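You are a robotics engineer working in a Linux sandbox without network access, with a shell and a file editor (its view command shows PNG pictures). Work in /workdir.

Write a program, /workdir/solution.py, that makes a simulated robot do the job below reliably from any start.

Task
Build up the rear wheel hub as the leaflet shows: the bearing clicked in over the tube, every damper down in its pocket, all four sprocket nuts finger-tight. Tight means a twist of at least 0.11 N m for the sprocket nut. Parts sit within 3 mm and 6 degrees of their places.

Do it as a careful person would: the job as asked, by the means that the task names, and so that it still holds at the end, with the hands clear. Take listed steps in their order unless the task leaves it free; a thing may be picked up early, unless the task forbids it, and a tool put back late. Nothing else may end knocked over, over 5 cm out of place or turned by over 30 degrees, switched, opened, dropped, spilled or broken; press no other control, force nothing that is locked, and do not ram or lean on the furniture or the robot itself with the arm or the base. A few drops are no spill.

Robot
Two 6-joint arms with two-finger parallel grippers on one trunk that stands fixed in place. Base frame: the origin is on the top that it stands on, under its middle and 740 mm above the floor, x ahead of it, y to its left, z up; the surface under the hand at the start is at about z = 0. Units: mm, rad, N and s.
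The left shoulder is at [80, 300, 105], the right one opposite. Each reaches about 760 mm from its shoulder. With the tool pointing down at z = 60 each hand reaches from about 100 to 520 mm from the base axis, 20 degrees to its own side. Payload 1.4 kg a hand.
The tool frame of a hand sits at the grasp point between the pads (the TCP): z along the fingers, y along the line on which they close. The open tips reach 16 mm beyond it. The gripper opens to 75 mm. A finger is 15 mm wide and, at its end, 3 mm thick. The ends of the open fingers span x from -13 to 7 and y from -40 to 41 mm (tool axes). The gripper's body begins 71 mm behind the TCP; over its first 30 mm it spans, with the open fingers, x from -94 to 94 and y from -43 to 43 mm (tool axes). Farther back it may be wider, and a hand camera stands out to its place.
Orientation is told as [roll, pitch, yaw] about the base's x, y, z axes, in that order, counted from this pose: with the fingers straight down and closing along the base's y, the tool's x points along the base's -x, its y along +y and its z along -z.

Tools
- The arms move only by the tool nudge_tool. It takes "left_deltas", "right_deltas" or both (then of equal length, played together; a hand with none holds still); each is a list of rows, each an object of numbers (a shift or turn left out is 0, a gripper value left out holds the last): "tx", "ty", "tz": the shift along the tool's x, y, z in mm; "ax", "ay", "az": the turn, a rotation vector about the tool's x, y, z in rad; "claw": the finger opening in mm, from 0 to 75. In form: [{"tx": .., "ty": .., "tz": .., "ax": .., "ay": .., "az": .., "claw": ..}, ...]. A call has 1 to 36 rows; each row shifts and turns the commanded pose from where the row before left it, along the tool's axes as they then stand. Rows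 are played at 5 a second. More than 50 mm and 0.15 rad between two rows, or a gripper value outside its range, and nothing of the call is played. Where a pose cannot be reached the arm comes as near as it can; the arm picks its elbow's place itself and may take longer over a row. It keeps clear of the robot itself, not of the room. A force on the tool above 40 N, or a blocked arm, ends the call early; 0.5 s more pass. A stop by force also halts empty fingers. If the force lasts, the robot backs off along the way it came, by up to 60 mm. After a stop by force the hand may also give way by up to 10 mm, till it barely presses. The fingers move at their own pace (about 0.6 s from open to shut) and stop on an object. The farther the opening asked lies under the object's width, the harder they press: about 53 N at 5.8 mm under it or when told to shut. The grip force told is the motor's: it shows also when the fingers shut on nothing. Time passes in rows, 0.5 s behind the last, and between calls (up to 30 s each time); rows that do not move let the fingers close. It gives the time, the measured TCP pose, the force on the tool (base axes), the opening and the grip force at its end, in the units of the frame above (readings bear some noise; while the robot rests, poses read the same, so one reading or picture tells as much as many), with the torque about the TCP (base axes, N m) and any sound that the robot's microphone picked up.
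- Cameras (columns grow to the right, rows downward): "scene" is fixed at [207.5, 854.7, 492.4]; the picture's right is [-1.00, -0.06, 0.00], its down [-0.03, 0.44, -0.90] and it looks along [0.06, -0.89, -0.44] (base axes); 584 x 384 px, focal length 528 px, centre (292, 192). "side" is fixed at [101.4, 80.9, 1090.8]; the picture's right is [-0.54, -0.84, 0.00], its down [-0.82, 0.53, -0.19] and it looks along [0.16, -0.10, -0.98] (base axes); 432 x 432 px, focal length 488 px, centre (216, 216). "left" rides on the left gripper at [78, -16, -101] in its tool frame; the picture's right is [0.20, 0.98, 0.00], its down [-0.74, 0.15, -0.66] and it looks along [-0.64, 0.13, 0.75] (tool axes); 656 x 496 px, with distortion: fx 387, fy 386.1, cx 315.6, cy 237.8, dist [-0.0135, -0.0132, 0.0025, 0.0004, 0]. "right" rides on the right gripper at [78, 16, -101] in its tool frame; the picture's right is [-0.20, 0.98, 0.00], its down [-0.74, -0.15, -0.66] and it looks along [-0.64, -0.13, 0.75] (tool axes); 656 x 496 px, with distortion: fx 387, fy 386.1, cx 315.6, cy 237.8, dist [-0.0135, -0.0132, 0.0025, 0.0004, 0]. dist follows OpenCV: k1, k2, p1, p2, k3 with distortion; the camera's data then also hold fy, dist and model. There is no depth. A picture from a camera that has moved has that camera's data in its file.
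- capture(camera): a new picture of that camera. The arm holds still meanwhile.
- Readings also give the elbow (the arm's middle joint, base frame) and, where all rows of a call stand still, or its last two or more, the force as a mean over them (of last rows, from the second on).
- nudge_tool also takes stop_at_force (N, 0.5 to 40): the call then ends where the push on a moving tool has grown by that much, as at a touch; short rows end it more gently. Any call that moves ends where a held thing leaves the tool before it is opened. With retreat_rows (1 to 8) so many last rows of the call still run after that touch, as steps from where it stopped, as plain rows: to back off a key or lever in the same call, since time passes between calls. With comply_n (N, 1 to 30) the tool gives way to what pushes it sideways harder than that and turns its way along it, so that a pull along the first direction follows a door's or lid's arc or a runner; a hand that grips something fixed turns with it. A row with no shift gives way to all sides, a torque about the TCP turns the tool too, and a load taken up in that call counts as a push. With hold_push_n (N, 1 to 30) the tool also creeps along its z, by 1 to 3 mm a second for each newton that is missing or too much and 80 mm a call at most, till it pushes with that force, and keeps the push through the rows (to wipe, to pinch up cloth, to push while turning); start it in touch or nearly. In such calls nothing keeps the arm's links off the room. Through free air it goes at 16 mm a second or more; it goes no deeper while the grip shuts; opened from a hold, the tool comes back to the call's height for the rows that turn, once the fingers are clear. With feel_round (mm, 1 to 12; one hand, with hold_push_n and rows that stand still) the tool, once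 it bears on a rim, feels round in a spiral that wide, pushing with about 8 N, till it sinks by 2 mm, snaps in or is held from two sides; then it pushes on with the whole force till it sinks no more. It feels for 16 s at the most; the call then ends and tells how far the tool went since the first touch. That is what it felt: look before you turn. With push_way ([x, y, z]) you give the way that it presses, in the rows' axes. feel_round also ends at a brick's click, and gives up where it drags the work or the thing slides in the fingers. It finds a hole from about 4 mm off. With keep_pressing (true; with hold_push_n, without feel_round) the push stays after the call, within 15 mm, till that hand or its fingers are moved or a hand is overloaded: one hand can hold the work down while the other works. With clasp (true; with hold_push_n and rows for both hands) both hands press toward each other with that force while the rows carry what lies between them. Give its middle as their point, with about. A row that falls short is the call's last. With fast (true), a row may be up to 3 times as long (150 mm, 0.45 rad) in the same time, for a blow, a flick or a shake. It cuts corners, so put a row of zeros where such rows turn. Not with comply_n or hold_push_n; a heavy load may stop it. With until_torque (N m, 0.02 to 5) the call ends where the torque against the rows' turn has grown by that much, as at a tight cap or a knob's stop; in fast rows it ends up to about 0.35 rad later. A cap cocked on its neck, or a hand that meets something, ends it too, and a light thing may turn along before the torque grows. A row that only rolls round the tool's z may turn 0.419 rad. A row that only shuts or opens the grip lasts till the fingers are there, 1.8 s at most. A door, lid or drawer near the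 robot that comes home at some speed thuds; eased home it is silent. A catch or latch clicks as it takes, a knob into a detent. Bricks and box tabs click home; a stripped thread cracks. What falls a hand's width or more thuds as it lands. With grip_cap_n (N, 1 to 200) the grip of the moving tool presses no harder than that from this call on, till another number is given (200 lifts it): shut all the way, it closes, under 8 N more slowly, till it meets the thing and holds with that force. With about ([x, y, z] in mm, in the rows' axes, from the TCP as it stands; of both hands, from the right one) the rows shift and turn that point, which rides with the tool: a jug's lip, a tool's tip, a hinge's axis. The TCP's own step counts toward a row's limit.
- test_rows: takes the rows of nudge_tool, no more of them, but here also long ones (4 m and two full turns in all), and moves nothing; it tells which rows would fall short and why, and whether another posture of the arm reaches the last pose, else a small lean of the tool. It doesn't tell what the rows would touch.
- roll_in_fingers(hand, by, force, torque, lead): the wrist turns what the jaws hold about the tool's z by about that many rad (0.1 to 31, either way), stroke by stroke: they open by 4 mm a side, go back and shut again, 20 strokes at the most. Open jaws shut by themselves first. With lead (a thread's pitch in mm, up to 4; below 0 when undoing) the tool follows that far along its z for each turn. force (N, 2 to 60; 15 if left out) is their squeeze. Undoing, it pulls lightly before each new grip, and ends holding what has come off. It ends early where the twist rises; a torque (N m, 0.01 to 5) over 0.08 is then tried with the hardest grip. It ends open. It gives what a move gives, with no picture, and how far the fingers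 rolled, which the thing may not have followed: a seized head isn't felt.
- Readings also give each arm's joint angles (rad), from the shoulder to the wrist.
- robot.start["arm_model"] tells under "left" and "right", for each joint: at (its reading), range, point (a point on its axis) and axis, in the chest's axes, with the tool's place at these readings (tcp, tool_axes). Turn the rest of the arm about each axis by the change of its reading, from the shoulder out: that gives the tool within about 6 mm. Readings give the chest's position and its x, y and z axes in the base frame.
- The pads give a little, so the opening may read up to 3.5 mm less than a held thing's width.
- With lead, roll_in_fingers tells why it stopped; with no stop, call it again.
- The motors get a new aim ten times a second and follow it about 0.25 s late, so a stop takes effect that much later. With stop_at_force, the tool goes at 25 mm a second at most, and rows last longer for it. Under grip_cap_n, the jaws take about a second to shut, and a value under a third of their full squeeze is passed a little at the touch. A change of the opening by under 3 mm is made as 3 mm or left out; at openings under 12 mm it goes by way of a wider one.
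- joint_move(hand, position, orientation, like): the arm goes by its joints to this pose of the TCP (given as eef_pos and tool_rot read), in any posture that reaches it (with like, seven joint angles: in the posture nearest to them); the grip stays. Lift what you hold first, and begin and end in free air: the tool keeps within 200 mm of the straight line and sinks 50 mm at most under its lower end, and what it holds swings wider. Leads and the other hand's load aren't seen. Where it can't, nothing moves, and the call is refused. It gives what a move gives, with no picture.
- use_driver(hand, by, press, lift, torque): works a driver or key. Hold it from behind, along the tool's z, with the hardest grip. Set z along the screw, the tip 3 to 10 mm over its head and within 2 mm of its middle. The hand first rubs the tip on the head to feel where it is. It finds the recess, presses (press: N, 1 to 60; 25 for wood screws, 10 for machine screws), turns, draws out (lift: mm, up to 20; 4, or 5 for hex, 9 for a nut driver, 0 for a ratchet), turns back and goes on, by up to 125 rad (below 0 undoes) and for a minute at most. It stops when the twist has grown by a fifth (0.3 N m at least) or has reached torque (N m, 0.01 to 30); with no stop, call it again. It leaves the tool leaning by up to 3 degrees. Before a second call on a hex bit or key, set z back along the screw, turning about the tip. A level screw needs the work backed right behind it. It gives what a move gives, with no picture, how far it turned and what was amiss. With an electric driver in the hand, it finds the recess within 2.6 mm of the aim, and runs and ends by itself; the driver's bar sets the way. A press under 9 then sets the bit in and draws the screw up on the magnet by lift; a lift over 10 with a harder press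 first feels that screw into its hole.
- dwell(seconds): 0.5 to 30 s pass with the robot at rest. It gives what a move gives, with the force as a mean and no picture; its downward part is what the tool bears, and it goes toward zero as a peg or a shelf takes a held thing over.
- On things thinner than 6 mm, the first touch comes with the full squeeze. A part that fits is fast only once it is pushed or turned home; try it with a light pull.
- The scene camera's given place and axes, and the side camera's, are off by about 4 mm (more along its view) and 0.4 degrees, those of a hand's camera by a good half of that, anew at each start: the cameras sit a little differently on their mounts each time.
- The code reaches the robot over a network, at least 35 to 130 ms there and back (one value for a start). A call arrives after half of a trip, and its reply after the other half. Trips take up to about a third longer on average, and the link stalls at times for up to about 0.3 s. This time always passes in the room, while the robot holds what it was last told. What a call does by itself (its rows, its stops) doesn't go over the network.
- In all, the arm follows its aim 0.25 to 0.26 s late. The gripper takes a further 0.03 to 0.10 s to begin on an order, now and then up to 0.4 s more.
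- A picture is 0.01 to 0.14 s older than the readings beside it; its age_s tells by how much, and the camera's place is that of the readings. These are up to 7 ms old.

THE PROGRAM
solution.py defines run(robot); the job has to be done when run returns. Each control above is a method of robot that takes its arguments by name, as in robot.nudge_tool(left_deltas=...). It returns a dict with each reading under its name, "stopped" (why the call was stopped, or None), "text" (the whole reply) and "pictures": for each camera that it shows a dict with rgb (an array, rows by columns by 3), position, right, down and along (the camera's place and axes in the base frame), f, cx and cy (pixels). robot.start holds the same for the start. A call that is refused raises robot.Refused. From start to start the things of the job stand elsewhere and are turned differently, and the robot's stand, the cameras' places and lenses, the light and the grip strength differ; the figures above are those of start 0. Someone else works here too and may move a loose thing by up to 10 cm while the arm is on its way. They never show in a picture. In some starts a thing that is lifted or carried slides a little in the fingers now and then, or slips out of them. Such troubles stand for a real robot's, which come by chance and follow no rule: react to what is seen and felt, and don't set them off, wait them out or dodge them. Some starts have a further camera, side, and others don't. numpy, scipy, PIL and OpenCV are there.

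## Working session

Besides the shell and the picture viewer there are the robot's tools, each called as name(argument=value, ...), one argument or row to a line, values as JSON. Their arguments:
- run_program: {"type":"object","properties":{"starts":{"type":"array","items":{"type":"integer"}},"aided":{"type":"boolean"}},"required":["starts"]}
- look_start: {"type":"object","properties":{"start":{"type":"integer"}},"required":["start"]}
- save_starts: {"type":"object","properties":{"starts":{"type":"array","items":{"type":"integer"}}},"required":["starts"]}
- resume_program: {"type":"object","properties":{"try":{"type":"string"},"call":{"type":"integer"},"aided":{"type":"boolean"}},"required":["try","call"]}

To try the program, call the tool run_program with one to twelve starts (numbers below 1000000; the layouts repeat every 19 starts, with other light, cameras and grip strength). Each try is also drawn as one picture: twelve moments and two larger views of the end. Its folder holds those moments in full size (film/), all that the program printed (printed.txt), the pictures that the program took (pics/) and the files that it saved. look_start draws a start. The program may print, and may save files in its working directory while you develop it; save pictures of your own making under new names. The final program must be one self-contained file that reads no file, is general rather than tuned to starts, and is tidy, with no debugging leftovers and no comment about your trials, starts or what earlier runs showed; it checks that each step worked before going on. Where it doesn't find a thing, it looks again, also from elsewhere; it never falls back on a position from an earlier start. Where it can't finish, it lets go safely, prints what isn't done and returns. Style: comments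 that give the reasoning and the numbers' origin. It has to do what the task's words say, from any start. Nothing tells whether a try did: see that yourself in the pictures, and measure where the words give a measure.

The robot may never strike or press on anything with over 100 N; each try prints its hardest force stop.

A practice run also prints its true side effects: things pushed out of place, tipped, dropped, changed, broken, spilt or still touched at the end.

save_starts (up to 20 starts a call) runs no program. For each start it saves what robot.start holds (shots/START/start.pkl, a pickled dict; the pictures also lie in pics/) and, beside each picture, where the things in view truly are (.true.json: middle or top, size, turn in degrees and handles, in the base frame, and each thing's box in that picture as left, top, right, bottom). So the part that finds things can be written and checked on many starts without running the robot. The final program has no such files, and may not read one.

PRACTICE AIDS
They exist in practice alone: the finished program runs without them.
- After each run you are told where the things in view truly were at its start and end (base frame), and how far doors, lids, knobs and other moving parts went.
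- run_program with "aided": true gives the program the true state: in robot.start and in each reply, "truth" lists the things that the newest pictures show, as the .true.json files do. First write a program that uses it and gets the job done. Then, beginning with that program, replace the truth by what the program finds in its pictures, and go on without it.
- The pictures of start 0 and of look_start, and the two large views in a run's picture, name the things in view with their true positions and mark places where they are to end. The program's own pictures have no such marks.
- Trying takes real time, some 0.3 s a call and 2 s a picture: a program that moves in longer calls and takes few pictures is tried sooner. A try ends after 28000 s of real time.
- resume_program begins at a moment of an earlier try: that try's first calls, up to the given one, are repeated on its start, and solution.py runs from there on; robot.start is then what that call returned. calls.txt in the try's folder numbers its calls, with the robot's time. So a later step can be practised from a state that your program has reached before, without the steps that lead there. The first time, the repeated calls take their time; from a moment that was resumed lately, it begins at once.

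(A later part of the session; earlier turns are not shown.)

```bash
cd /workdir; cat src/30_things.py src/40_arm.py
```

```text
# ---------------------------------------------------------------- the hand's form
# In the tool frame, measured in pictures of the fingers. Each finger is a fin: its front edge (on the
# camera's side) is straight, its back slants away toward -x.

TIP = 16.0
OPEN = 75.0
FINGER_FRONT = 7.0
FINGER_Z = np.array([16.0, 11.0, 0.0, -15.0, -30.0, -45.0, -55.0, -62.0])
FINGER_BACK = np.array([-6.0, -9.8, -18.8, -29.3, -40.2, -62.0, -88.0, -94.0])
FINGER_THICK = np.array([2.7, 3.2, 5.1, 8.8, 15.0, 21.4, 26.0, 28.0])


def finger_slice(z, spacing=1e3):
    """Points on the inner and outer face of the +y finger, shut."""
    back, thick = (np.interp(-z, -FINGER_Z, values) for values in (FINGER_BACK, FINGER_THICK))
    xs = np.linspace(back, FINGER_FRONT, int((FINGER_FRONT - back) / spacing) + 2)
    return [[x, y, z] for x in xs for y in (0, thick)]


def both_fingers(points, opening):
    points = np.add(points, [0, opening / 2, 0])
    return [points, points * [1, -1, 1]]


def finger_solids(opening):
    pieces = [sum((finger_slice(z) for z in levels), []) for levels in (FINGER_Z[:3], FINGER_Z[2:5], FINGER_Z[4:])]
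    return [Solid(points) for piece in pieces for points in both_fingers(piece, opening)]


FINGER_POINTS = sum((finger_slice(z, 5 + (TIP - z) / 5) for z in (16, 12, 7, 1, -6, -15, -25, -36, -47, -60)), [])


def hand_points(side, opening):
    """Points on the fingers, the gripper's body and the camera, for telling how near they come to things."""
    body = [[x, y, z] for x in np.linspace(-94, 5, 4) for y in (-43, 0, 43) for z in (-66, -101)]
    camera = [[x, y - 16 * side, z] for x, z in ((62, -108), (86, -86), (106, -110), (84, -132)) for y in (-19, 19)]
    return np.vstack(both_fingers(FINGER_POINTS, opening) + [body, camera, [[40, 0, -112]]])


def finger_shape():
    """The outline of the open fingers as their own camera sees it."""
    edges = []
    for way in (-1, 1):
        back = [[x, way * OPEN / 2, z] for x, z in ((-10.7, 9.8), (-19.75, -1.2), (-30.1, -16.2), (-41.05, -31.2))]
        front = [[6.55, way * (OPEN / 2 + y), z]
                 for y, z in ((2.96, 10.8), (4.76, 0.8), (6.84, -11.2), (13.81, -28.2), (21.41, -46.2))]
        edges += [line(a, b, 8, (-1, 0, 1)) for a, b in zip(back, back[1:])]
        edges += [line(a, b, 8, (0, way, 0)) for a, b in zip(front, front[1:])]
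        edges.append(line([5.5, way * (OPEN / 2 + 0.6), TIP], [5.5, way * (OPEN / 2 + 1.4), TIP], 4, Z))
    return Shape(edges)


# ---------------------------------------------------------------- the things
# Sizes in mm, measured in hand camera pictures. Each origin lies in the middle of the underside, but a
# damper's lies on the hub's axis, with its pocket along x.

BOARD_TOP, MAT_TOP = 12.0, 14.0
BOARD_HALF = np.array([135.0, 370.0])
HUB_HEIGHT, BOSS_TOP, SEAT_FLOOR, POCKET_FLOOR = 70.0, 66.0, 56.3, 48.0
CARRIER_DISC, CARRIER_BOSS, STUD_TOP, STUD_CIRCLE = 23.15, 35.0, 41.35, 45.0
SPROCKET_TOP = CARRIER_DISC + 6.0
LEAFLET_HALF, MAT_HALF = 210.0, 85.0
STUDS = ring_points(STUD_CIRCLE, 0, 4, 45 * DEG)


class Kind:
    """A kind of thing.

    bulk:  the room that it takes.
    folds: how often it looks the same in a full turn about its z (0: it is round).
    screen: what of it hides other things, if not all its bulk.
    """

    def __init__(self, name, shape, bulk, folds=0, screen=None):
        self.name, self.shape, self.bulk, self.folds, self.screen = name, shape, bulk, folds, screen or bulk
        self.points = np.vstack([solid.corners for solid in bulk])
        self.middle = (self.points.min(0) + self.points.max(0)) / 2
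        self.height = self.points[:, 2].max()


def board_kind():
    corners = [[x * BOARD_HALF[0], y * BOARD_HALF[1], BOARD_TOP] for x, y in ((1, 1), (-1, 1), (-1, -1), (1, -1))]
    return Kind("board", Shape([outline(corners, 12)]), [block([*-BOARD_HALF, 0], [*BOARD_HALF, BOARD_TOP])], 2)


def hub_kind():
    rib = np.vstack([line([26, y, 68.7], [55, y, 68.7], 7) for y in (-1.6, 1.6)])
    edges = [circle(62.0, HUB_HEIGHT, 64), circle(57.1, HUB_HEIGHT, 64), circle(22.74, BOSS_TOP, 32),
             circle(18.87, BOSS_TOP, 28), circle(9.9, SEAT_FLOOR, 14), circle(72.3, 47.2, 40), fourfold(rib, 45 * DEG)]
    walls = [Ring(57.1, 62, 0, HUB_HEIGHT), Ring(18.87, 22.74, 0, BOSS_TOP)]
    floors = [Ring(9.9, 19, 0, SEAT_FLOOR), Ring(19, 72.3, 0, POCKET_FLOOR)]
    ribs = [Solid(apply(turn(Z, (45 + 90 * k) * DEG), block([22, -1.6, POCKET_FLOOR], [58, 1.6, 68.7]).corners)) for k in range(4)]
    return Kind("hub", Shape(edges, walls), walls + floors + ribs, 4)


def carrier_kind():
    studs = [drum(4, CARRIER_DISC, STUD_TOP, 8, at) for at in STUDS]
    boss = Ring(11.4, 24.5, CARRIER_DISC, CARRIER_BOSS)
    edges = [circle(59.3, CARRIER_DISC, 64), circle(23.46, CARRIER_BOSS, 32), circle(17.74, CARRIER_BOSS + 0.2, 32, 1),
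             circle(11.4, CARRIER_BOSS + 0.2, 12)] + [circle(2.95, STUD_TOP, 8, centre=at) for at in STUDS]
    bulk = [Ring(0, 60, 0, CARRIER_DISC), boss] + studs
    return Kind("carrier", Shape(edges, bulk[1:]), bulk, 4, [Ring(0, 60, 17, CARRIER_DISC)] + bulk[1:])


def sprocket_kind():
    holes = [(0, 0, 25.25)] + [(x, y, 11.7) for x, y, _ in ring_points(48.1, 0, 4)] + [(x, y, 4.25) for x, y, _ in STUDS]
    edges = [circle(radius, 6, int(4 + 1.44 * radius), centre=(x, y)) for x, y, radius in holes]
    return Kind("sprocket", Shape(edges), [Ring(25.25, 74.5, 0, 6)], 4, [Plate(74.5, 6, holes)])


def wheel_kind(carrier, sprocket):
    """The carrier with the sprocket on it, which hides its rim."""
    raised = shift(z=CARRIER_DISC)
    holes = carried(raised, sprocket.shape.edges)
    holes = holes[np.abs(np.linalg.norm(holes[:, :2], axis=1) - STUD_CIRCLE) + np.abs(np.abs(holes[:, 0]) - np.abs(holes[:, 1])) > 12]
    edges = [holes, carrier.shape.edges[carrier.shape.edges[:, 2] > CARRIER_DISC]]
    return Kind("wheel", Shape(edges, carrier.shape.solids), carrier.bulk + [Ring(25.25, 74.5, CARRIER_DISC, SPROCKET_TOP)], 4)


def sleeve_solid(radius, chamfer, height):
    levels = ((radius - 0.6 * chamfer, 0), (radius, chamfer), (radius, height - chamfer), (radius - 0.6 * chamfer, height))
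    return Solid(np.vstack([ring_points(r, z, 32) for r, z in levels]))


def tube_kind():
    edges = [circle(r, z, count, brighter) for z in (0, 44) for r, count, brighter in ((9.05, 28, 0), (6.05, 22, 1))]
    return Kind("tube", Shape(edges, [sleeve_solid(9.3, 0.5, 44)], flank=(9.35, 1, 43)), [drum(9.5, 0, 44, 12)])


def collar_kind():
    edges = [circle(r, z, 32) for r, z in ((10.36, 0), (10.85, 0.85), (10.85, 23.15), (10.36, 24))]
    bores = [circle(6.15, z, 20, 1) for z in (0, 24)]
    shape = Shape(edges, [sleeve_solid(10.85, 0.85, 24)], flank=(10.85, 1, 23), dark=True, inner=bores)
    return Kind("collar", shape, [drum(11, 0, 24, 12)])


def bearing_kind():
    rings = ((18.4, 40, 0), (15.52, 36, 0), (9.17, 24, 0), (6.12, 20, 1))
    edges = [circle(r, z, count, brighter) for z in (0, 12) for r, count, brighter in rings]
    return Kind("bearing", Shape(edges, [drum(18.4, 0, 12, 32)]), [drum(18.5, 0, 12, 16)])


def nut_kind():
    top, foot = ring_points(7.37, 12.8, 6), ring_points(7.37, 1.2, 6)
    edges = [outline(list(top), 1.9), circle(4.15, 12.8, 20, 1), circle(4.15, 0, 20, 1), circle(8.5, 1.2, 24), circle(8.5, 0, 24)]
    solids = [Solid(np.vstack([top, foot])), drum(8.5, 0, 1.2, 16)]
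    return Kind("nut", Shape(edges + [line(a, b, 4) for a, b in zip(top, foot)], solids), solids, 6)


def damper_kind():
    """Two rubber blocks, chamfered above and below, and a thin web between their undersides."""

    def level(corners, radius, z):
        inner, end, outer, slot = corners
        arc = np.linspace(np.arctan2(outer[1], outer[0]), np.arctan2(slot[1], slot[0]), 5)
        return np.array([[*inner, z], [*end, z]] + [[radius * np.cos(a), radius * np.sin(a), z] for a in arc])

    wide = ((23.1, 6.0), (20.76, 16.2), (41.5, 37.0), (55.3, 6.0))
    narrow = ((25.0, 7.6), (23.1, 16.6), (41.4, 35.0), (53.6, 7.6))
    levels = np.array([level(narrow, 54.2, 0), level(wide, 55.6, 3.8), level(wide, 55.6, 16.85), level(narrow, 54.2, 20)])
    edges, inner, solids = [], [], []
    for corners in (levels, levels * [1, -1, 1]):
        rims = [[line(a, b, n) for a, b, n in zip(ring, np.roll(ring, -1, 0), (4, 10, 3, 3, 3, 3, 10))] for ring in corners]
        edges += sum(rims, []) + [line(corners[k, i], corners[k + 1, i], n) for i in (0, 1, 2, 6) for k, n in enumerate((2, 5, 2))]
        inner += rims[3]
        solids.append(Solid(corners.reshape(-1, 3)))
    edges += [line([x, -5, z], [x, 5, z], 5) for x in (27.45, 49.4) for z in (0, 2.45)]
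    solids.append(block([27.45, -8, 0], [49.4, 8, 2.45]))
    return Kind("damper", Shape(edges, solids, dark=True, inner=inner), solids, 1)


BOARD, HUB, CARRIER, SPROCKET = board_kind(), hub_kind(), carrier_kind(), sprocket_kind()
WHEEL = wheel_kind(CARRIER, SPROCKET)
TUBE, COLLAR, BEARING, NUT, DAMPER = tube_kind(), collar_kind(), bearing_kind(), nut_kind(), damper_kind()
LEAFLET = Kind("leaflet", None, [Solid([[x, y, z] for x, z in ((0, 0), (193, 265), (193, 0)) for y in (-LEAFLET_HALF, LEAFLET_HALF)])])
BARS = Kind("bars", None, [block([-67, y - 7, 0], [67, y + 7, 12]) for y in (-35, 35)])  # that the sprocket waits on
# The robot's post and the feet of its arms, with 10 mm to spare: the calibration may shift the frame by that much.
STAND = Kind("stand", None, [drum(60, 0, 75), drum(40, 0, 700, 12)] + [drum(58, 0, 150, 12, (60, y)) for y in (-300, 300)]
             + [block([10, y - 112, 0], [110, y + 112, 8]) for y in (-300, 300)])


class Thing:
    """flat: whether it rests on a level, and doesn't lean. level: the height of its origin when it was last set down."""

    def __init__(self, kind, pose, flat=True):
        self.kind, self.pose, self.flat, self.level = kind, pose, flat, pose[2, 3]

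    @property
    def middle(self):
        return apply(self.pose, self.kind.middle)
# ---------------------------------------------------------------- the arms
# The readings are some degrees and up to 20 mm off. An arm's errors are modelled as a shift and a turn of
# its base, an offset in each joint, sag under the links' weight, and a shift and a turn of the camera.
# All poses outside this class are true ones, in a frame in which the table is level at z = 0.

ERROR_SPREAD = np.repeat([0.02, 15.0, 0.05, 0.02, 0.006, 2.5], [3, 3, 6, 3, 3, 3])
ROW_SHIFT, ROW_TURN = 40.0, 0.14  # nudge_tool allows 50 mm and 0.15 rad in a row


class Trouble(Exception):
    """Something didn't go as planned; the step goes on from a new look."""


def step_pose(step):
    return moved(np.eye(4), step)


def weight_moments(q):
    """What the shoulder, the elbow and the wrist bear, in kg m, from rough guesses of the links' masses."""
    wrist = 0.016 + 0.16 * np.sin(q[..., 1:4].sum(-1))
    elbow = wrist + 0.4 * np.sin(q[..., 1] + q[..., 2] - FOREARM_BEND)
    return np.stack([elbow + 0.74 * np.sin(q[..., 1]), elbow, wrist], -1)


class Arm:
    def __init__(self, robot, name):
        self.robot, self.name, self.side = robot, name, 1 if name == "left" else -1
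        self.take(robot.start)
        self.aim, self.trim, self.goal = self.told, np.zeros(6), self.joints
        self.mount = inverse(self.told) @ camera_pose(robot.start["pictures"][name])
        self.fingers = inverse(self.mount)  # the tool's pose in the camera's frame
        self.errors = np.zeros(len(ERROR_SPREAD))
        self.held, self.hold = None, None  # the thing in the fingers, and its pose in the tool's frame
        self.heard_click = False

    def take(self, reply):
        self.reply = reply
        self.told = shift(*reply[self.name + "_eef_pos"])
        self.told[:3, :3] = Rotation.from_euler("xyz", reply[self.name + "_tool_rot"]).as_matrix() @ TOOL_DOWN[:3, :3]
        self.joints = backward(self.side, self.told)
        self.opening, self.twist = reply[self.name + "_gripper_width"], reply[self.name + "_ft_torque"][2]

    # ---- the model

    def footing(self, errors):
        return shift(*arm_base(self.side)) @ step_pose(errors[:6]) @ shift(*-arm_base(self.side))

    @staticmethod
    def slack(q, errors):
        slack = np.zeros_like(q) + errors[6:12]
        slack[..., 1:4] += errors[12:15] * weight_moments(q)
        return slack

    def camera_at(self, q, errors=None):
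        errors = self.errors if errors is None else errors
        return self.footing(errors) @ forward(self.side, q + self.slack(q, errors)) @ step_pose(errors[15:]) @ self.mount

    def tool_at(self, q):
        return self.camera_at(q) @ self.fingers

    def links(self, q):
        return apply(self.footing(self.errors), arm_points(self.side, q + self.slack(q, self.errors)))

    def joints_for(self, tool):
        hand = step_pose(self.errors[15:]) @ self.mount @ self.fingers
        true = q = backward(self.side, inverse(self.footing(self.errors)) @ tool @ inverse(hand))
        for _ in range(3):
            q = true - self.slack(q, self.errors)
        # A stretched elbow stands for "out of reach", whatever its offset.
        q[..., 2] = np.where(true[..., 2] < LOWER[2] - 0.05, true[..., 2], q[..., 2])
        return q

    @property
    def tool(self):
        return self.tool_at(self.joints)

    @property
    def wanted(self):
        """The tool pose that the last move was meant to end in."""
        return self.tool_at(self.goal)

    @property
    def lag(self):
        """How far the tool stays above that pose, as it does when something holds it up."""
        return self.tool[2, 3] - self.wanted[2, 3]

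    # ---- moving

    def rows_to(self, path):
        poses = np.array([self.aim] + [moved(pose, self.trim) for pose in forward(self.side, path)])
        steps = inverse(poses[:-1]) @ poses[1:]
        values = np.c_[place(steps), rotvec(steps)].tolist()
        return [dict(zip(("tx", "ty", "tz", "ax", "ay", "az"), row)) for row in values], poses[1:]

    def filled(self, corners, step=ROW_SHIFT):
        """Joint angles from the present goal through the corners, a row apart."""
        path = [self.goal]
        for corner in corners:
            fine = np.linspace(path[-1], corner, 61)
            moves = difference(forward(self.side, fine[1:]), forward(self.side, fine[:-1]))
            size = np.maximum(np.linalg.norm(moves[:, :3], axis=1) / ROW_TURN, np.linalg.norm(moves[:, 3:], axis=1) / step)
            along = np.r_[0, np.cumsum(size + 1e-9)]
            marks = np.linspace(0, along[-1], int(along[-1]) + 2)[1:]
            path += list(np.stack([np.interp(marks, along, joint) for joint in fine.T], 1))
        return np.array(path[1:])

    def play(self, path, claws=None, **options):
        """Plays one row for each set of joint angles. claws maps row numbers to openings.

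        Returns False if it ended early at the torque asked for.
        """
        rows, poses = self.rows_to(path)
        for number, claw in (claws or {}).items():
            rows[number]["claw"] = float(np.clip(claw, 0, OPEN))
        for first in range(0, len(rows), 36):
            try:
                self.take(self.robot.nudge_tool(**{self.name + "_deltas": rows[first:first + 36]}, **options))
            except self.robot.Refused as refusal:
                raise Trouble(str(refusal))
            last = min(first + 36, len(rows)) - 1
            self.aim, self.goal = poses[last], path[last]
            self.heard_click |= "snap" in self.reply["text"]
            if self.reply["stopped"] or "out of reach" in self.reply["text"]:
                self.anchor()
                if "torque grew" in self.reply["text"]:
                    return False
                raise Trouble(self.reply["stopped"] or "the %s hand can't get there" % self.name)
        return True

    def anchor(self):
        """After a stop, the robot's command lies about where the tool is."""
        self.aim, self.trim, self.goal = self.told, np.zeros(6), self.joints

    def can_play(self, path):
        """Asks the robot, which knows its own body better than the room's model does."""
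        rows = self.rows_to(path[::-1][::len(path) // 37 + 1][::-1])[0]
        try:
            return "every row is in reach" in self.robot.test_rows(**{self.name + "_deltas": rows})["text"]
        except self.robot.Refused:
            return False

    def line(self, tool, step=15.0):
        """Joint angles along the straight way from the wanted pose to another."""
        start = self.wanted
        move = difference(tool, start)
        count = int(max(np.linalg.norm(move[:3]) / (0.9 * ROW_TURN), np.linalg.norm(move[3:]) / step)) + 1
        return self.joints_for(np.array([moved(start, move * (k + 1) / count) for k in range(count)]))

    def glide(self, tool, step=15.0, **options):
        self.play(self.line(tool, step), **options)

    def set_claw(self, opening, **options):
        self.play(np.array([self.goal] * 2), {0: opening}, **options)

    def back_off(self, tool):
        """Glides toward a pose as far as the joints allow."""
        path = self.line(tool, 7.0)
        able = np.cumprod(joint_room(path) > min(0.02, joint_room(self.goal))).astype(bool)
        if able.any():
            self.play(path[able])

    def take_up_lag(self):
        """Shifts the commands from now on by as much as the tool trails them in free air."""
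        self.trim = self.trim + np.r_[0, 0, 0, place(forward(self.side, self.goal)) - place(self.told)]

    def settle(self, within=0.8):
        """Trims the command until the tool is where it is wanted. The joints stick by up to a millimetre."""
        for _ in range(3):
            error = difference(forward(self.side, self.goal), self.told)
            if np.linalg.norm(error[3:5]) < within and abs(error[5]) < 2 * within:
                return
            self.trim = self.trim + 0.7 * error
            self.play(self.goal[None])

    def look(self):
        picture = self.robot.capture(camera=self.name)["pictures"][self.name]
        self.told = camera_pose(picture) @ inverse(self.mount)
        self.joints = backward(self.side, self.told)
        return HandView(self, picture)


class HandView(View):
    def __init__(self, arm, picture):
        super().__init__(picture, None)
        self.arm, self.joints, self.picture = arm, arm.joints, picture
        self.finger_solids = finger_solids(arm.opening)
        self.behind([])

    def behind(self, things):
        """Brings the camera's pose up to date, and counts the fingers and these things as in the way."""
        self.pose = self.arm.camera_at(self.joints)
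        self.tool = self.pose @ self.arm.fingers
        self.screens = [(self.finger_solids, self.tool)] + [(thing.kind.screen, thing.pose) for thing in things]
        return self

    def taken_from(self, joints):
        """The view as it would be from other joint angles, for telling what it would show."""
        other = copy.copy(self)
        other.joints = joints
        return other


class Calibration:
    """Both arms' errors, from sightings of things that stand level at a known height."""

    def __init__(self, arms):
        self.arms, self.sightings = arms, []

    def add(self, view, landmark, fit, blur=1.0):
        # What the model leaves unexplained: about 0.1 degrees and 0.4 mm at the tool, times blur.
        lever = np.eye(6)
        lever[3:, :3] = np.cross(np.eye(3), place(fit.pose) - place(view.tool)).T
        noise = lever @ np.diag(np.repeat([0.1 * DEG * blur, 0.4 * blur], 3) ** 2) @ lever.T
        weight = np.linalg.solve(np.eye(6) + fit.information @ noise, fit.information)
        root = np.linalg.cholesky((weight + weight.T) / 2 + 1e-8 * np.eye(6)).T
        self.sightings.append((view.arm, view.joints, landmark, inverse(view.pose) @ fit.pose, root))

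    def solve(self):
        """Also shifts and turns the landmarks on their levels. Returns each sighting's misfit."""
        arms, joints, marks, seen, roots = zip(*self.sightings)
        joints, seen, roots = np.array(joints), np.array(seen), np.array(roots)
        landmarks, count = list(dict.fromkeys(marks)), len(ERROR_SPREAD)
        which, starts = np.array([landmarks.index(mark) for mark in marks]), np.array([mark.pose for mark in landmarks])
        owned = [np.array([owner is arm for owner in arms]) for arm in self.arms]
        spread = np.r_[ERROR_SPREAD, ERROR_SPREAD, np.tile([50.0, 50.0, 0.5], len(landmarks))]

        def landmark_poses(values):
            x, y, yaw = values[2 * count:].reshape(-1, 3).T
            return shift(x, y) @ starts @ turn(Z, yaw)

        def misfits(values):
            cameras = np.zeros_like(seen)
            for k, (arm, own) in enumerate(zip(self.arms, owned)):
                if own.any():
                    cameras[own] = arm.camera_at(joints[own], values[k * count:(k + 1) * count])
            return np.einsum("nij,nj->ni", roots, difference(cameras @ seen, landmark_poses(values)[which]))

        values = np.r_[self.arms[0].errors, self.arms[1].errors, np.zeros(3 * len(landmarks))]
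        for _ in range(6):
            errors = misfits(values)
            rates = np.stack([(misfits(values + 1e-3 * step) - errors) / 1e-3 for step in np.diag(spread)], -1)
            # Cauchy weights, so that a false sighting or a thing that was moved does no harm.
            sizes = (errors ** 2).sum(1)
            weights = 1 / np.sqrt(1 + sizes / max(12.0, np.median(sizes)))
            rates, errors = (rates * weights[:, None, None]).reshape(-1, len(values)), (errors * weights[:, None]).ravel()
            values -= spread * np.linalg.solve(rates.T @ rates + np.eye(len(values)), rates.T @ errors + values / spread)
        for k, arm in enumerate(self.arms):
            arm.errors = values[k * count:(k + 1) * count]
        for landmark, pose in zip(landmarks, landmark_poses(values)):
            landmark.pose = pose
        return np.linalg.norm(misfits(values), axis=1)
```

```bash
cd /workdir; cat src/50_landmarks.py src/55_parts.py
```

```text
# ---------------------------------------------------------------- the big things, and calibration by them

CELL = 2.0
MAP_X, MAP_Y = np.arange(0, 700, CELL), np.arange(-640, 640, CELL)
FEET = {HUB: MAT_TOP, CARRIER: BOARD_TOP, SPROCKET: 26.0}  # the sprocket waits on pegs


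def map_points(z):
    x, y = np.meshgrid(MAP_X, MAP_Y, indexing="ij")
    return np.stack([x, y, np.full_like(x, z)], -1)


def from_above(view, z):
    """The picture laid out on a level: (colours, which cells it shows)."""
    points = map_points(z)
    shown = view.shows(points[::4, ::4], 3.0).astype(np.uint8)
    shown = cv2.erode(cv2.resize(shown, points.shape[1::-1], interpolation=cv2.INTER_NEAREST), np.ones((5, 5)))
    return view.sample(view.tone, view.pixels(points)), shown > 0


def peaks_of(image, apart, above):
    """The local maxima's (row, column), the highest first."""
    found = np.argwhere((image >= cv2.dilate(image, np.ones((apart, apart)))) & (image > above))
    return found[np.argsort(-image[tuple(found.T)])]


def levelled(pose, z):
    return shift(pose[0, 3], pose[1, 3], z) @ turn(Z, yaw_of(pose))


def find_fingers(arm, pictures):
    """Where the open fingers truly stand, in the camera's frame. It may sit 10 mm off along its view."""
    shape, views, fits = finger_shape(), [View(picture, arm.mount) for picture in pictures], []
    for view in views:
        for depth in (0, -6, 6, -12, 12):
            start = slid(shape, shift(*depth * arm.mount[:3, 2]), view, 24, 1.5, level=False)[1]
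            fits.append(Fit(shape, start, views, [0.004] * 3 + [4] * 3, (5, 3, 2, 2), np.eye(4)))
        best = max(fits, key=lambda fit: fit.share)
        # A true fit finds some 80 % of the outline, one that has the wrong edge of a finger about half.
        if best.share > 0.72:
            break
    note("fingers", best.share)
    return inverse(arm.mount) @ best.pose


def round_centres(view, z):
    """Pixels that many edges point at from 59 or 23 mm away, as the rims and bosses of the big things do."""
    colours, shown = from_above(view, z)
    slopes = np.stack([cv2.Sobel(colours.sum(2), -1, *order) / 24 for order in ((0, 1), (1, 0))], -1)
    strength = np.linalg.norm(slopes, axis=2) * shown
    cells = np.argwhere(strength > 0.015)
    ways, weights = unit(slopes[tuple(cells.T)]), np.minimum(strength[tuple(cells.T)], 0.04)
    votes = np.zeros(shown.shape, np.float32)
    for radius, worth in ((59, 1.0), (-59, 1.0), (23, 2.0), (-23, 2.0)):
        at = np.clip(np.rint(cells + ways * radius / CELL).astype(int), 0, np.array(shown.shape) - 1)
        np.add.at(votes, tuple(at.T), worth * weights)
    votes = cv2.GaussianBlur(votes, (0, 0), 1.5) - cv2.GaussianBlur(votes, (0, 0), 6)
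    points = [map_points(z)[tuple(cell)] for cell in peaks_of(votes, 25, 0.06)]
    return [view.pixels(point) for point in points if 120 < point[0] < 520][:3]


def fit_big(kind, view, pixel, levels, lift):
    """The best fit of a big thing whose top's middle shows at this pixel, and whose foot is within lift of a level."""
    guesses = []
    for level in levels:
        middle = view.on_level(pixel, level + 0.9 * kind.height)[0]
        stand = slid(kind.shape, shift(middle[0], middle[1], level), view, 14, 2)[1]
        guesses.append(max((slid(kind.shape, stand @ turn(Z, yaw), view, 4, 2) for yaw in np.arange(0, 90, 7.5) * DEG),
                           key=lambda guess: guess[0]))
    fits = [Fit(kind.shape, pose, [view], [0.06, 0.06, 0.1, 20, 20, lift], (6, 5, 4, 3, 2, 2)) for _, pose in guesses]
    return max(fits, key=lambda fit: fit.count)


def convincing(fit):
    return fit.share > 0.55 and fit.count > 0.32 * len(fit.shape.edges)


def landmarks_in(view):
    """The big things in a view whose camera may still be some 20 mm from where it is thought to be."""
    for pixel in round_centres(view, 55):
        for kind, foot in FEET.items():
            fit = fit_big(kind, view, pixel, (foot - 16, foot, foot + 16), 20)
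            if convincing(fit):
                yield kind, fit
                break


def big_thing_in(view, kind, levels):
    """A big thing that was moved or has fallen, and rests on one of these levels; or None."""
    fits = [fit_big(kind, view, pixel, [level], 5) for level in levels for pixel in round_centres(view, level + 0.8 * kind.height)]
    best = max(filter(convincing, fits), key=lambda fit: fit.count, default=None)
    return best and Thing(kind, best.pose, tilt_of(best.pose) < 2.5 * DEG)


def best_rectangle(votes, depth, width):
    """Where a rectangle that lies about square to the base covers the most votes: (their mean, its pose)."""
    tried = []
    for yaw in np.arange(-12, 12.1, 0.5):
        turning = cv2.getRotationMatrix2D((len(MAP_Y) / 2, len(MAP_X) / 2), -yaw, 1)
        turned = cv2.warpAffine(votes.astype(np.float32), turning, votes.shape[::-1])
        _, best, _, cell = cv2.minMaxLoc(cv2.blur(turned, (int(width / CELL), int(depth / CELL)), borderType=cv2.BORDER_CONSTANT))
        column, row = cv2.invertAffineTransform(turning) @ [*cell, 1]
        tried.append((best, MAP_X[0] + row * CELL, MAP_Y[0] + column * CELL, yaw))
    best, x, y, yaw = max(tried)
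    return best, shift(x, y) @ turn(Z, yaw * DEG)


def find_board(views):
    """The board is where the picture is redder than green; the table is the other way round."""
    maps = [from_above(view, BOARD_TOP) for view in views]
    wood = sum(shown * np.clip(40 * (colours[..., 0] - colours[..., 1]), -1, 1) for colours, shown in maps)
    share, pose = best_rectangle(np.clip(wood, -1, 1), *2 * BOARD_HALF)
    return Thing(BOARD, pose) if share > 0.25 else None


def beyond_board(board, points):
    """How far points lie outside the board's edges; below zero they are over it."""
    return (np.abs(apply(inverse(board.pose), points)[..., :2]) - BOARD_HALF).max(-1)


def find_leaflet(views, board):
    """Paper holds more blue than wood and table do. The leaflet's foot is where a strip of it begins."""
    outside, paper = beyond_board(board, map_points(0)), np.zeros((len(MAP_X), len(MAP_Y)))
    for view in views:
        colours, shown = from_above(view, 0)
        wood = colours[shown & (outside < -10), 2]
        if len(wood) > 300:
            paper += shown * np.clip(8 * (colours[..., 2] / np.median(wood) - 1.1), -1, 1)
    paper = np.clip(paper, -1, 1)
    share, pose = best_rectangle((paper - np.roll(paper, 7, 0)) / 2 * (outside > 0), 7 * CELL, 2 * LEAFLET_HALF)
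    return Thing(LEAFLET, pose @ shift(-7 * CELL)) if share > 0.3 else None


def sight(calibration, views, landmarks, reach, blur=1.0):
    """Adds the sightings of landmarks that are known to within reach pixels."""
    for view in views:
        for landmark in landmarks:
            view.behind([other for other in landmarks if other is not landmark and other.kind is not BOARD])
            shape, pose = landmark.kind.shape, landmark.pose
            if reach > 4 and landmark.kind is not BOARD:
                pose = slid(shape, pose, view, reach, 1.5)[1]
            rounds = (reach, 0.6 * reach, 3, 2, 2) if landmark.kind is BOARD else (4, 3, 2, 2)
            fit = Fit(shape, pose, [view], [0.02] * 3 + [10] * 3, rounds)
            if fit.share > 0.5 and fit.count > (12 if landmark.kind is BOARD else 30):
                calibration.add(view, landmark, fit, blur)


def calibrate(calibration, views):
    """Finds the board and the big things, and the arms' errors along with them. Returns them by kind."""
    sightings = [(kind, fit, view) for view in views for kind, fit in landmarks_in(view.behind([]))]
    landmarks = {}
    for kind, fit, view in sorted(sightings, key=lambda sighting: -sighting[1].count):
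        landmark = landmarks.setdefault(kind, Thing(kind, levelled(fit.pose, FEET[kind])))
        fit.pose = aligned(kind, fit.pose, landmark.pose)
        calibration.add(view, landmark, fit, 3.0)
    note("first sightings", [(kind.name, view.arm.name[0], round(fit.share, 2)) for kind, fit, view in sightings])
    if not landmarks:
        return landmarks
    calibration.solve()
    board = find_board([view.behind([]) for view in views])
    if board:
        landmarks[BOARD] = board
    for reach, blur in ((20, 3.0), (8, 1.5), (3, 1.0)):
        calibration.sightings.clear()
        sight(calibration, views, list(landmarks.values()), reach, blur)
        misfits = calibration.solve()
        note("sightings", len(misfits), "misfit", np.median(misfits).round(1), misfits.max().round(1))
    return landmarks


def aligned(kind, pose, known):
    """The pose, turned by the kind's symmetry to lie nearest to a known one."""
    offset = yaw_of(inverse(known) @ pose)
    return pose @ turn(Z, wrap(offset, 2 * np.pi / kind.folds) - offset)
# ---------------------------------------------------------------- finding the small parts

# How each kind can rest on a flat top: (turn from upright, yaws that look different in degrees).
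ALL_ROUND, HALF_ROUND = range(0, 360, 15), range(0, 180, 15)
ON_SIDE, ON_HEAD = turn(Y, 90 * DEG), turn(X, np.pi)
NUT_ON_SIDE = turn(Y, 100 * DEG) @ turn(Z, 30 * DEG)  # on its flange and one flat's upper edge
RESTS = {
    TUBE: [(np.eye(4), [0]), (ON_SIDE, HALF_ROUND)],
    COLLAR: [(np.eye(4), [0]), (ON_SIDE, HALF_ROUND)],
    BEARING: [(np.eye(4), [0]), (ON_SIDE, HALF_ROUND)],
    NUT: [(np.eye(4), [0, 15, 30, 45]), (NUT_ON_SIDE, ALL_ROUND), (ON_HEAD, [0, 30])],
    DAMPER: [(np.eye(4), ALL_ROUND), (ON_HEAD, ALL_ROUND), (ON_SIDE, ALL_ROUND), (inverse(ON_SIDE), ALL_ROUND)],
}
LEAST_EDGE = {TUBE: 10, COLLAR: 12, BEARING: 20, NUT: 5, DAMPER: 18}  # mm; about a third of what a clear view gives


def set_on(kind, attitude, x, y, level):
    """The pose of a thing turned so, with its middle over (x, y) and its lowest point on the level."""
    middle = apply(attitude, kind.middle)
    return shift(x - middle[0], y - middle[1], level - apply(attitude, kind.points)[:, 2].min()) @ attitude


def over_board(board, point):
    """How far the point lies inside the board's nearest edge, and the way out over that edge."""
    local = apply(inverse(board.pose), point)[:2]
    axis = np.argmin(BOARD_HALF - np.abs(local))
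    return (BOARD_HALF - np.abs(local))[axis], board.pose[:3, axis] * np.sign(local[axis])


def on_levels(kind, pose, view, board):
    """Where on its line of sight a thing that lies flat can rest: on the board, or on the table beside it."""
    ray, lowest = apply(pose, kind.middle) - place(view.pose), apply(pose, kind.points)[:, 2].min()
    above, beside = (shift(*ray * (level - lowest) / ray[2]) @ pose for level in (BOARD_TOP, 0.0))
    # Where the board's edge runs is known to 3 mm.
    borne, clear = beyond_board(board, apply(above, kind.middle)) < 3, beyond_board(board, apply(beside, kind.points)).min() > -3
    return [there for there, can in ((above, borne), (beside, clear)) if can]


def guesses_at(kind, view, pixel, board, rare):
    """The poses that a thing may have whose middle shows at this pixel: (pose, whether it rests flat)."""
    inside, outward = over_board(board, view.on_level(pixel, 15)[0])
    rests = RESTS[kind][:1] if kind in (BEARING, DAMPER) and not rare else RESTS[kind]
    guesses = [(turn(Z, yaw * DEG) @ rest, BOARD_TOP * (inside > 0), True) for rest, yaws in rests for yaw in yaws]
    if kind in (BEARING, DAMPER) and -32 < inside < 6:
        leans = [turn(np.cross(Z, outward), lean * DEG) for lean in (20, 35, 50)]
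        guesses += [(lean @ turn(Z, yaw * DEG), 0.0, False) for lean in leans for yaw in RESTS[kind][0][1]]
    for attitude, level, flat in guesses:
        height = apply(set_on(kind, attitude, 0, 0, level), kind.middle)[2]
        yield set_on(kind, attitude, *view.on_level(pixel, height)[0, :2], level), flat


def evidence(shape, pose, view):
    """How much edge a pose explains: pixels of it that show, less pixels that are missing. Also the mean contrast."""
    edges = carried(pose, view.edges_of(shape, pose))
    if len(edges) < 8:
        return 0.0, 0.0
    pixels, normals, polar = view.trace(edges)
    slope = view.contrast(pixels[:, None] + normals[:, None] * np.array([-2.0, 0.0, 2.0])[:, None], normals, polar)
    # A soft slope, as of a shadow or a stain, is no edge.
    sharp = np.maximum(slope[:, 1] - 0.8 * np.minimum(slope[:, 0], slope[:, 2]), 0)
    shown = sharp / (sharp + 1.2 * view.faint)
    apart = np.linalg.norm(pixels[:, None] - pixels, axis=2)
    lengths = 8 / np.maximum(1 - apart / 8, 0).sum(1)
    return float(lengths @ (shown - 0.4)), float(lengths @ shown / lengths.sum())


def tones_of(kind, pose, view):
    """The colours on a thing, and those around it."""
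    eye = apply(inverse(pose), place(view.pose))
    across = unit(np.cross(kind.middle - eye, [0.3, 0.2, 1]))
    steps = np.linspace(-1, 1, 15) * (np.linalg.norm(kind.points - kind.middle, axis=1).max() + 9)
    grid = kind.middle + steps[:, None, None] * across + steps[:, None] * unit(np.cross(across, kind.middle - eye))
    grid = grid.reshape(-1, 3)
    colours = view.sample(view.tone, view.pixels(apply(pose, grid))[None])[0]
    shown = view.shows(apply(pose, grid))
    on, near = (covers(kind.bulk, eye, grid, grown, True) for grown in (-1.0, 4.0))
    return colours[on & shown], colours[~near & shown]


def looks_like(kind, pose, view):
    on, around = tones_of(kind, pose, view)
    if len(on) < 4 or len(around) < 10:
        return False
    brightness = on.mean(1) / np.percentile(around.mean(1), 60)
    orange = (on[:, 0] > 1.2 * on[:, 1]) & (on[:, 1] > 1.15 * on[:, 2])
    if kind.shape.dark:
        return np.percentile(brightness, 75) < 0.92 and orange.mean() < 0.05
    return orange.mean() > 0.08 if kind is BEARING else orange.mean() < 0.05 and np.percentile(brightness, 90) > 0.7


def likeliest(shape, guesses, view, spread, expected=None):
    """The fit that explains the most edge, of those that start from these poses. It also gets that score and contrast."""
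    fits = [Fit(shape, guess, [view], spread, (4, 3, 2, 2), prior) for guess, prior in zip(guesses, expected or guesses)]
    for fit in fits:
        fit.score, fit.contrast = evidence(shape, fit.pose, view)
    return max(fits, key=lambda fit: fit.score)


def resting_spread(flat):
    return [0.01, 0.01, 0.2, 10, 10, 0.7] if flat else [0.15, 0.15, 0.2, 10, 10, 2.5]


class Sighting(Thing):
    """A guess, fitted to some views and weighed. The first view is the one in which it was spotted."""

    def __init__(self, kind, pose, flat, views):
        super().__init__(kind, Fit(kind.shape, pose, views, resting_spread(flat), (4, 3, 2, 2)).pose, flat)
        self.witnesses = len(views)
        scores, contrasts = zip(*(evidence(kind.shape, self.pose, view) for view in views))
        self.score, self.contrast = np.mean(scores), np.mean([contrast for contrast in contrasts if contrast] or [0])
        # The score counts pixels; as millimetres of edge it can be held against the part's size.
        scale = np.mean([view.focal[0] / np.linalg.norm(self.middle - place(view.pose)) for view in views])
        self.sure = self.contrast > 0.55 and self.score > LEAST_EDGE[kind] * scale and looks_like(kind, self.pose, views[0])


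def clear_views(views, point, radius):
    """The views that show all around a point, the nearest and steepest first."""
    ring = np.vstack([point + ring_points(radius, 0, 8), point])
    clear = [view for view in views if view.shows(ring).all()]
    return sorted(clear, key=lambda view: np.linalg.norm(place(view.pose) - point) ** 2 / (view.pose[2, 3] - point[2]))


def sightings_at(view, pixel, kinds, board, rare):
    """The likeliest few of all that may lie near a pixel."""
    scale = view.focal[0] / np.linalg.norm(view.on_level(pixel, 15)[0] - place(view.pose))
    sightings = []
    for kind in kinds:
        reach = {DAMPER: 22, TUBE: 18, BEARING: 12}.get(kind, 8) * scale
        slides = []
        for pose, flat in guesses_at(kind, view, pixel, board, rare):
            pose = slid(kind.shape, pose, view, reach, max(1.5, reach / 12))[1]
            for there in on_levels(kind, pose, view, board) if flat else [pose]:
                there = slid(kind.shape, there, view, 2, 1)[1]
                slides.append((evidence(kind.shape, there, view)[0], there, flat))
        slides.sort(key=lambda slide: -slide[0])
        sightings += [Sighting(kind, pose, flat, [view]) for _, pose, flat in slides[:5]]
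    return sorted((one for one in sightings if looks_like(one.kind, one.pose, view)), key=lambda one: -one.score)[:5]


def part_at(view, pixel, kinds, board, others=(), rare=False):
    """The likeliest part at a pixel, or None. Other views have their say where they show the place."""
    guesses = sightings_at(view, pixel, kinds, board, rare)
    if not guesses or guesses[0].contrast < 0.45:
        return None
    views = [view] + clear_views([other for other in others if other is not view], guesses[0].middle, 14)[:2]
    sightings = [Sighting(one.kind, one.pose, one.flat, views) for one in guesses]
    for again in views[::-1]:
        best = max(sightings, key=lambda one: one.score)
        if not 0.45 < best.contrast < 0.7:
            break
        guesses = sightings_at(again, again.pixels(best.middle), kinds, board, rare)
        sightings += [Sighting(one.kind, one.pose, one.flat, views) for one in guesses]
    best = max(sightings, key=lambda one: one.score)
    note("   at", view.on_level(pixel, 15)[0], len(views), len(sightings), best.kind.name, int(tilt_of(best.pose) / DEG), int(best.score), round(best.contrast, 2), best.sure)
    return best if best.sure else None


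def odd_spots(view, board, mat):
    """Where the picture stands out from the board, the mat or the table: (how much, point, how much darker)."""
    colours, shown = from_above(view, BOARD_TOP)
    points, logs = map_points(BOARD_TOP), np.log(np.maximum(colours, 0.1))
    parts = np.stack([logs.mean(2), 3 * (logs[..., 0] - logs[..., 1]), 3 * (logs[..., 1] - logs[..., 2])], -1).astype(np.float32)
    off_board = beyond_board(board, points)
    off_mat = np.abs(apply(inverse(mat), points)[..., :2]).max(-1) - MAT_HALF
    odd = np.zeros_like(parts)
    for ground in ((off_board < -1.5) & (off_mat > 3), off_mat < -3, (off_board > 1.5) & (off_board < 170)):
        weight = ground & shown
        if weight.sum() > 200:
            usual = np.median(parts[weight], axis=0)
            plain = (weight & (np.linalg.norm(parts - usual, axis=2) < 0.3)).astype(np.float32)[..., None]
            smooth = cv2.blur(parts * plain, (31, 31)) + 0.02 * usual
            odd[weight] = (parts - smooth / (cv2.blur(plain, (31, 31))[..., None] + 0.02))[weight]
    size = cv2.GaussianBlur(np.linalg.norm(odd, axis=2), (0, 0), 2.0)
    darkness = cv2.GaussianBlur(-odd[..., 0], (0, 0), 2.0)
    # No part fills two fifths of a square of 100 mm; cloth and the table's edge do.
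    crowded = cv2.blur((size > 0.2).astype(np.float32), (51, 51)) > 0.4 * cv2.blur(shown.astype(np.float32), (51, 51))
    return [(size[cell], points[cell], darkness[cell]) for cell in map(tuple, peaks_of(size, 9, 0.2)) if not crowded[cell]]


def overlap(thing, other):
    return any(solid.distance(apply(inverse(a.pose), np.vstack([apply(b.pose, b.kind.points), b.middle]))).min() < -1.5
               for a, b in ((thing, other), (other, thing)) for solid in a.kind.bulk)


def find_parts(fresh, views, board, mat, known, missing, rare=False):
    """Tries the odd spots of the fresh views, the plainest first, until a part for each of the missing kinds is found.

    A faint sighting may be a shadow or a corner of something else, so it counts only after all the clear ones.
    """
    missing, found, faint, spots, tried = list(missing), [], [], [], []

    def accept(part):
        if part.kind in missing and not any(overlap(part, other) for other in found):
            found.append(part)
            missing.remove(part.kind)

    for view in fresh:
        for size, point, darkness in odd_spots(view.behind(known), board, mat):
            room = view.shows(point + ring_points(28, 0, 8)).mean()
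            spots.append((min(size, 0.6) * room ** 2 / np.linalg.norm(place(view.pose) - point), view, point, darkness))
    for _, view, point, darkness in sorted(spots, key=lambda spot: -spot[0]):
        kinds = [kind for kind in RESTS if kind in missing and (darkness > 0.2 or not kind.shape.dark)]
        if not kinds or sum(np.linalg.norm(point - other) < 18 for other in tried) > 1:
            continue
        if view.behind(known + found + [part for part in faint if part.witnesses > 2]).shows(point[None], 6.0, True)[0]:
            tried.append(point)
            part = part_at(view, view.pixels(point), kinds, board, [other.behind(known + found) for other in views], rare)
            if part and part.contrast > 0.66 and part.score * part.witnesses > 36:
                accept(part)
            elif part:
                faint.append(part)
    for part in sorted(faint, key=lambda part: -(part.contrast - 0.5) * np.sqrt(part.witnesses * part.score)):
        accept(part)
    return found
```

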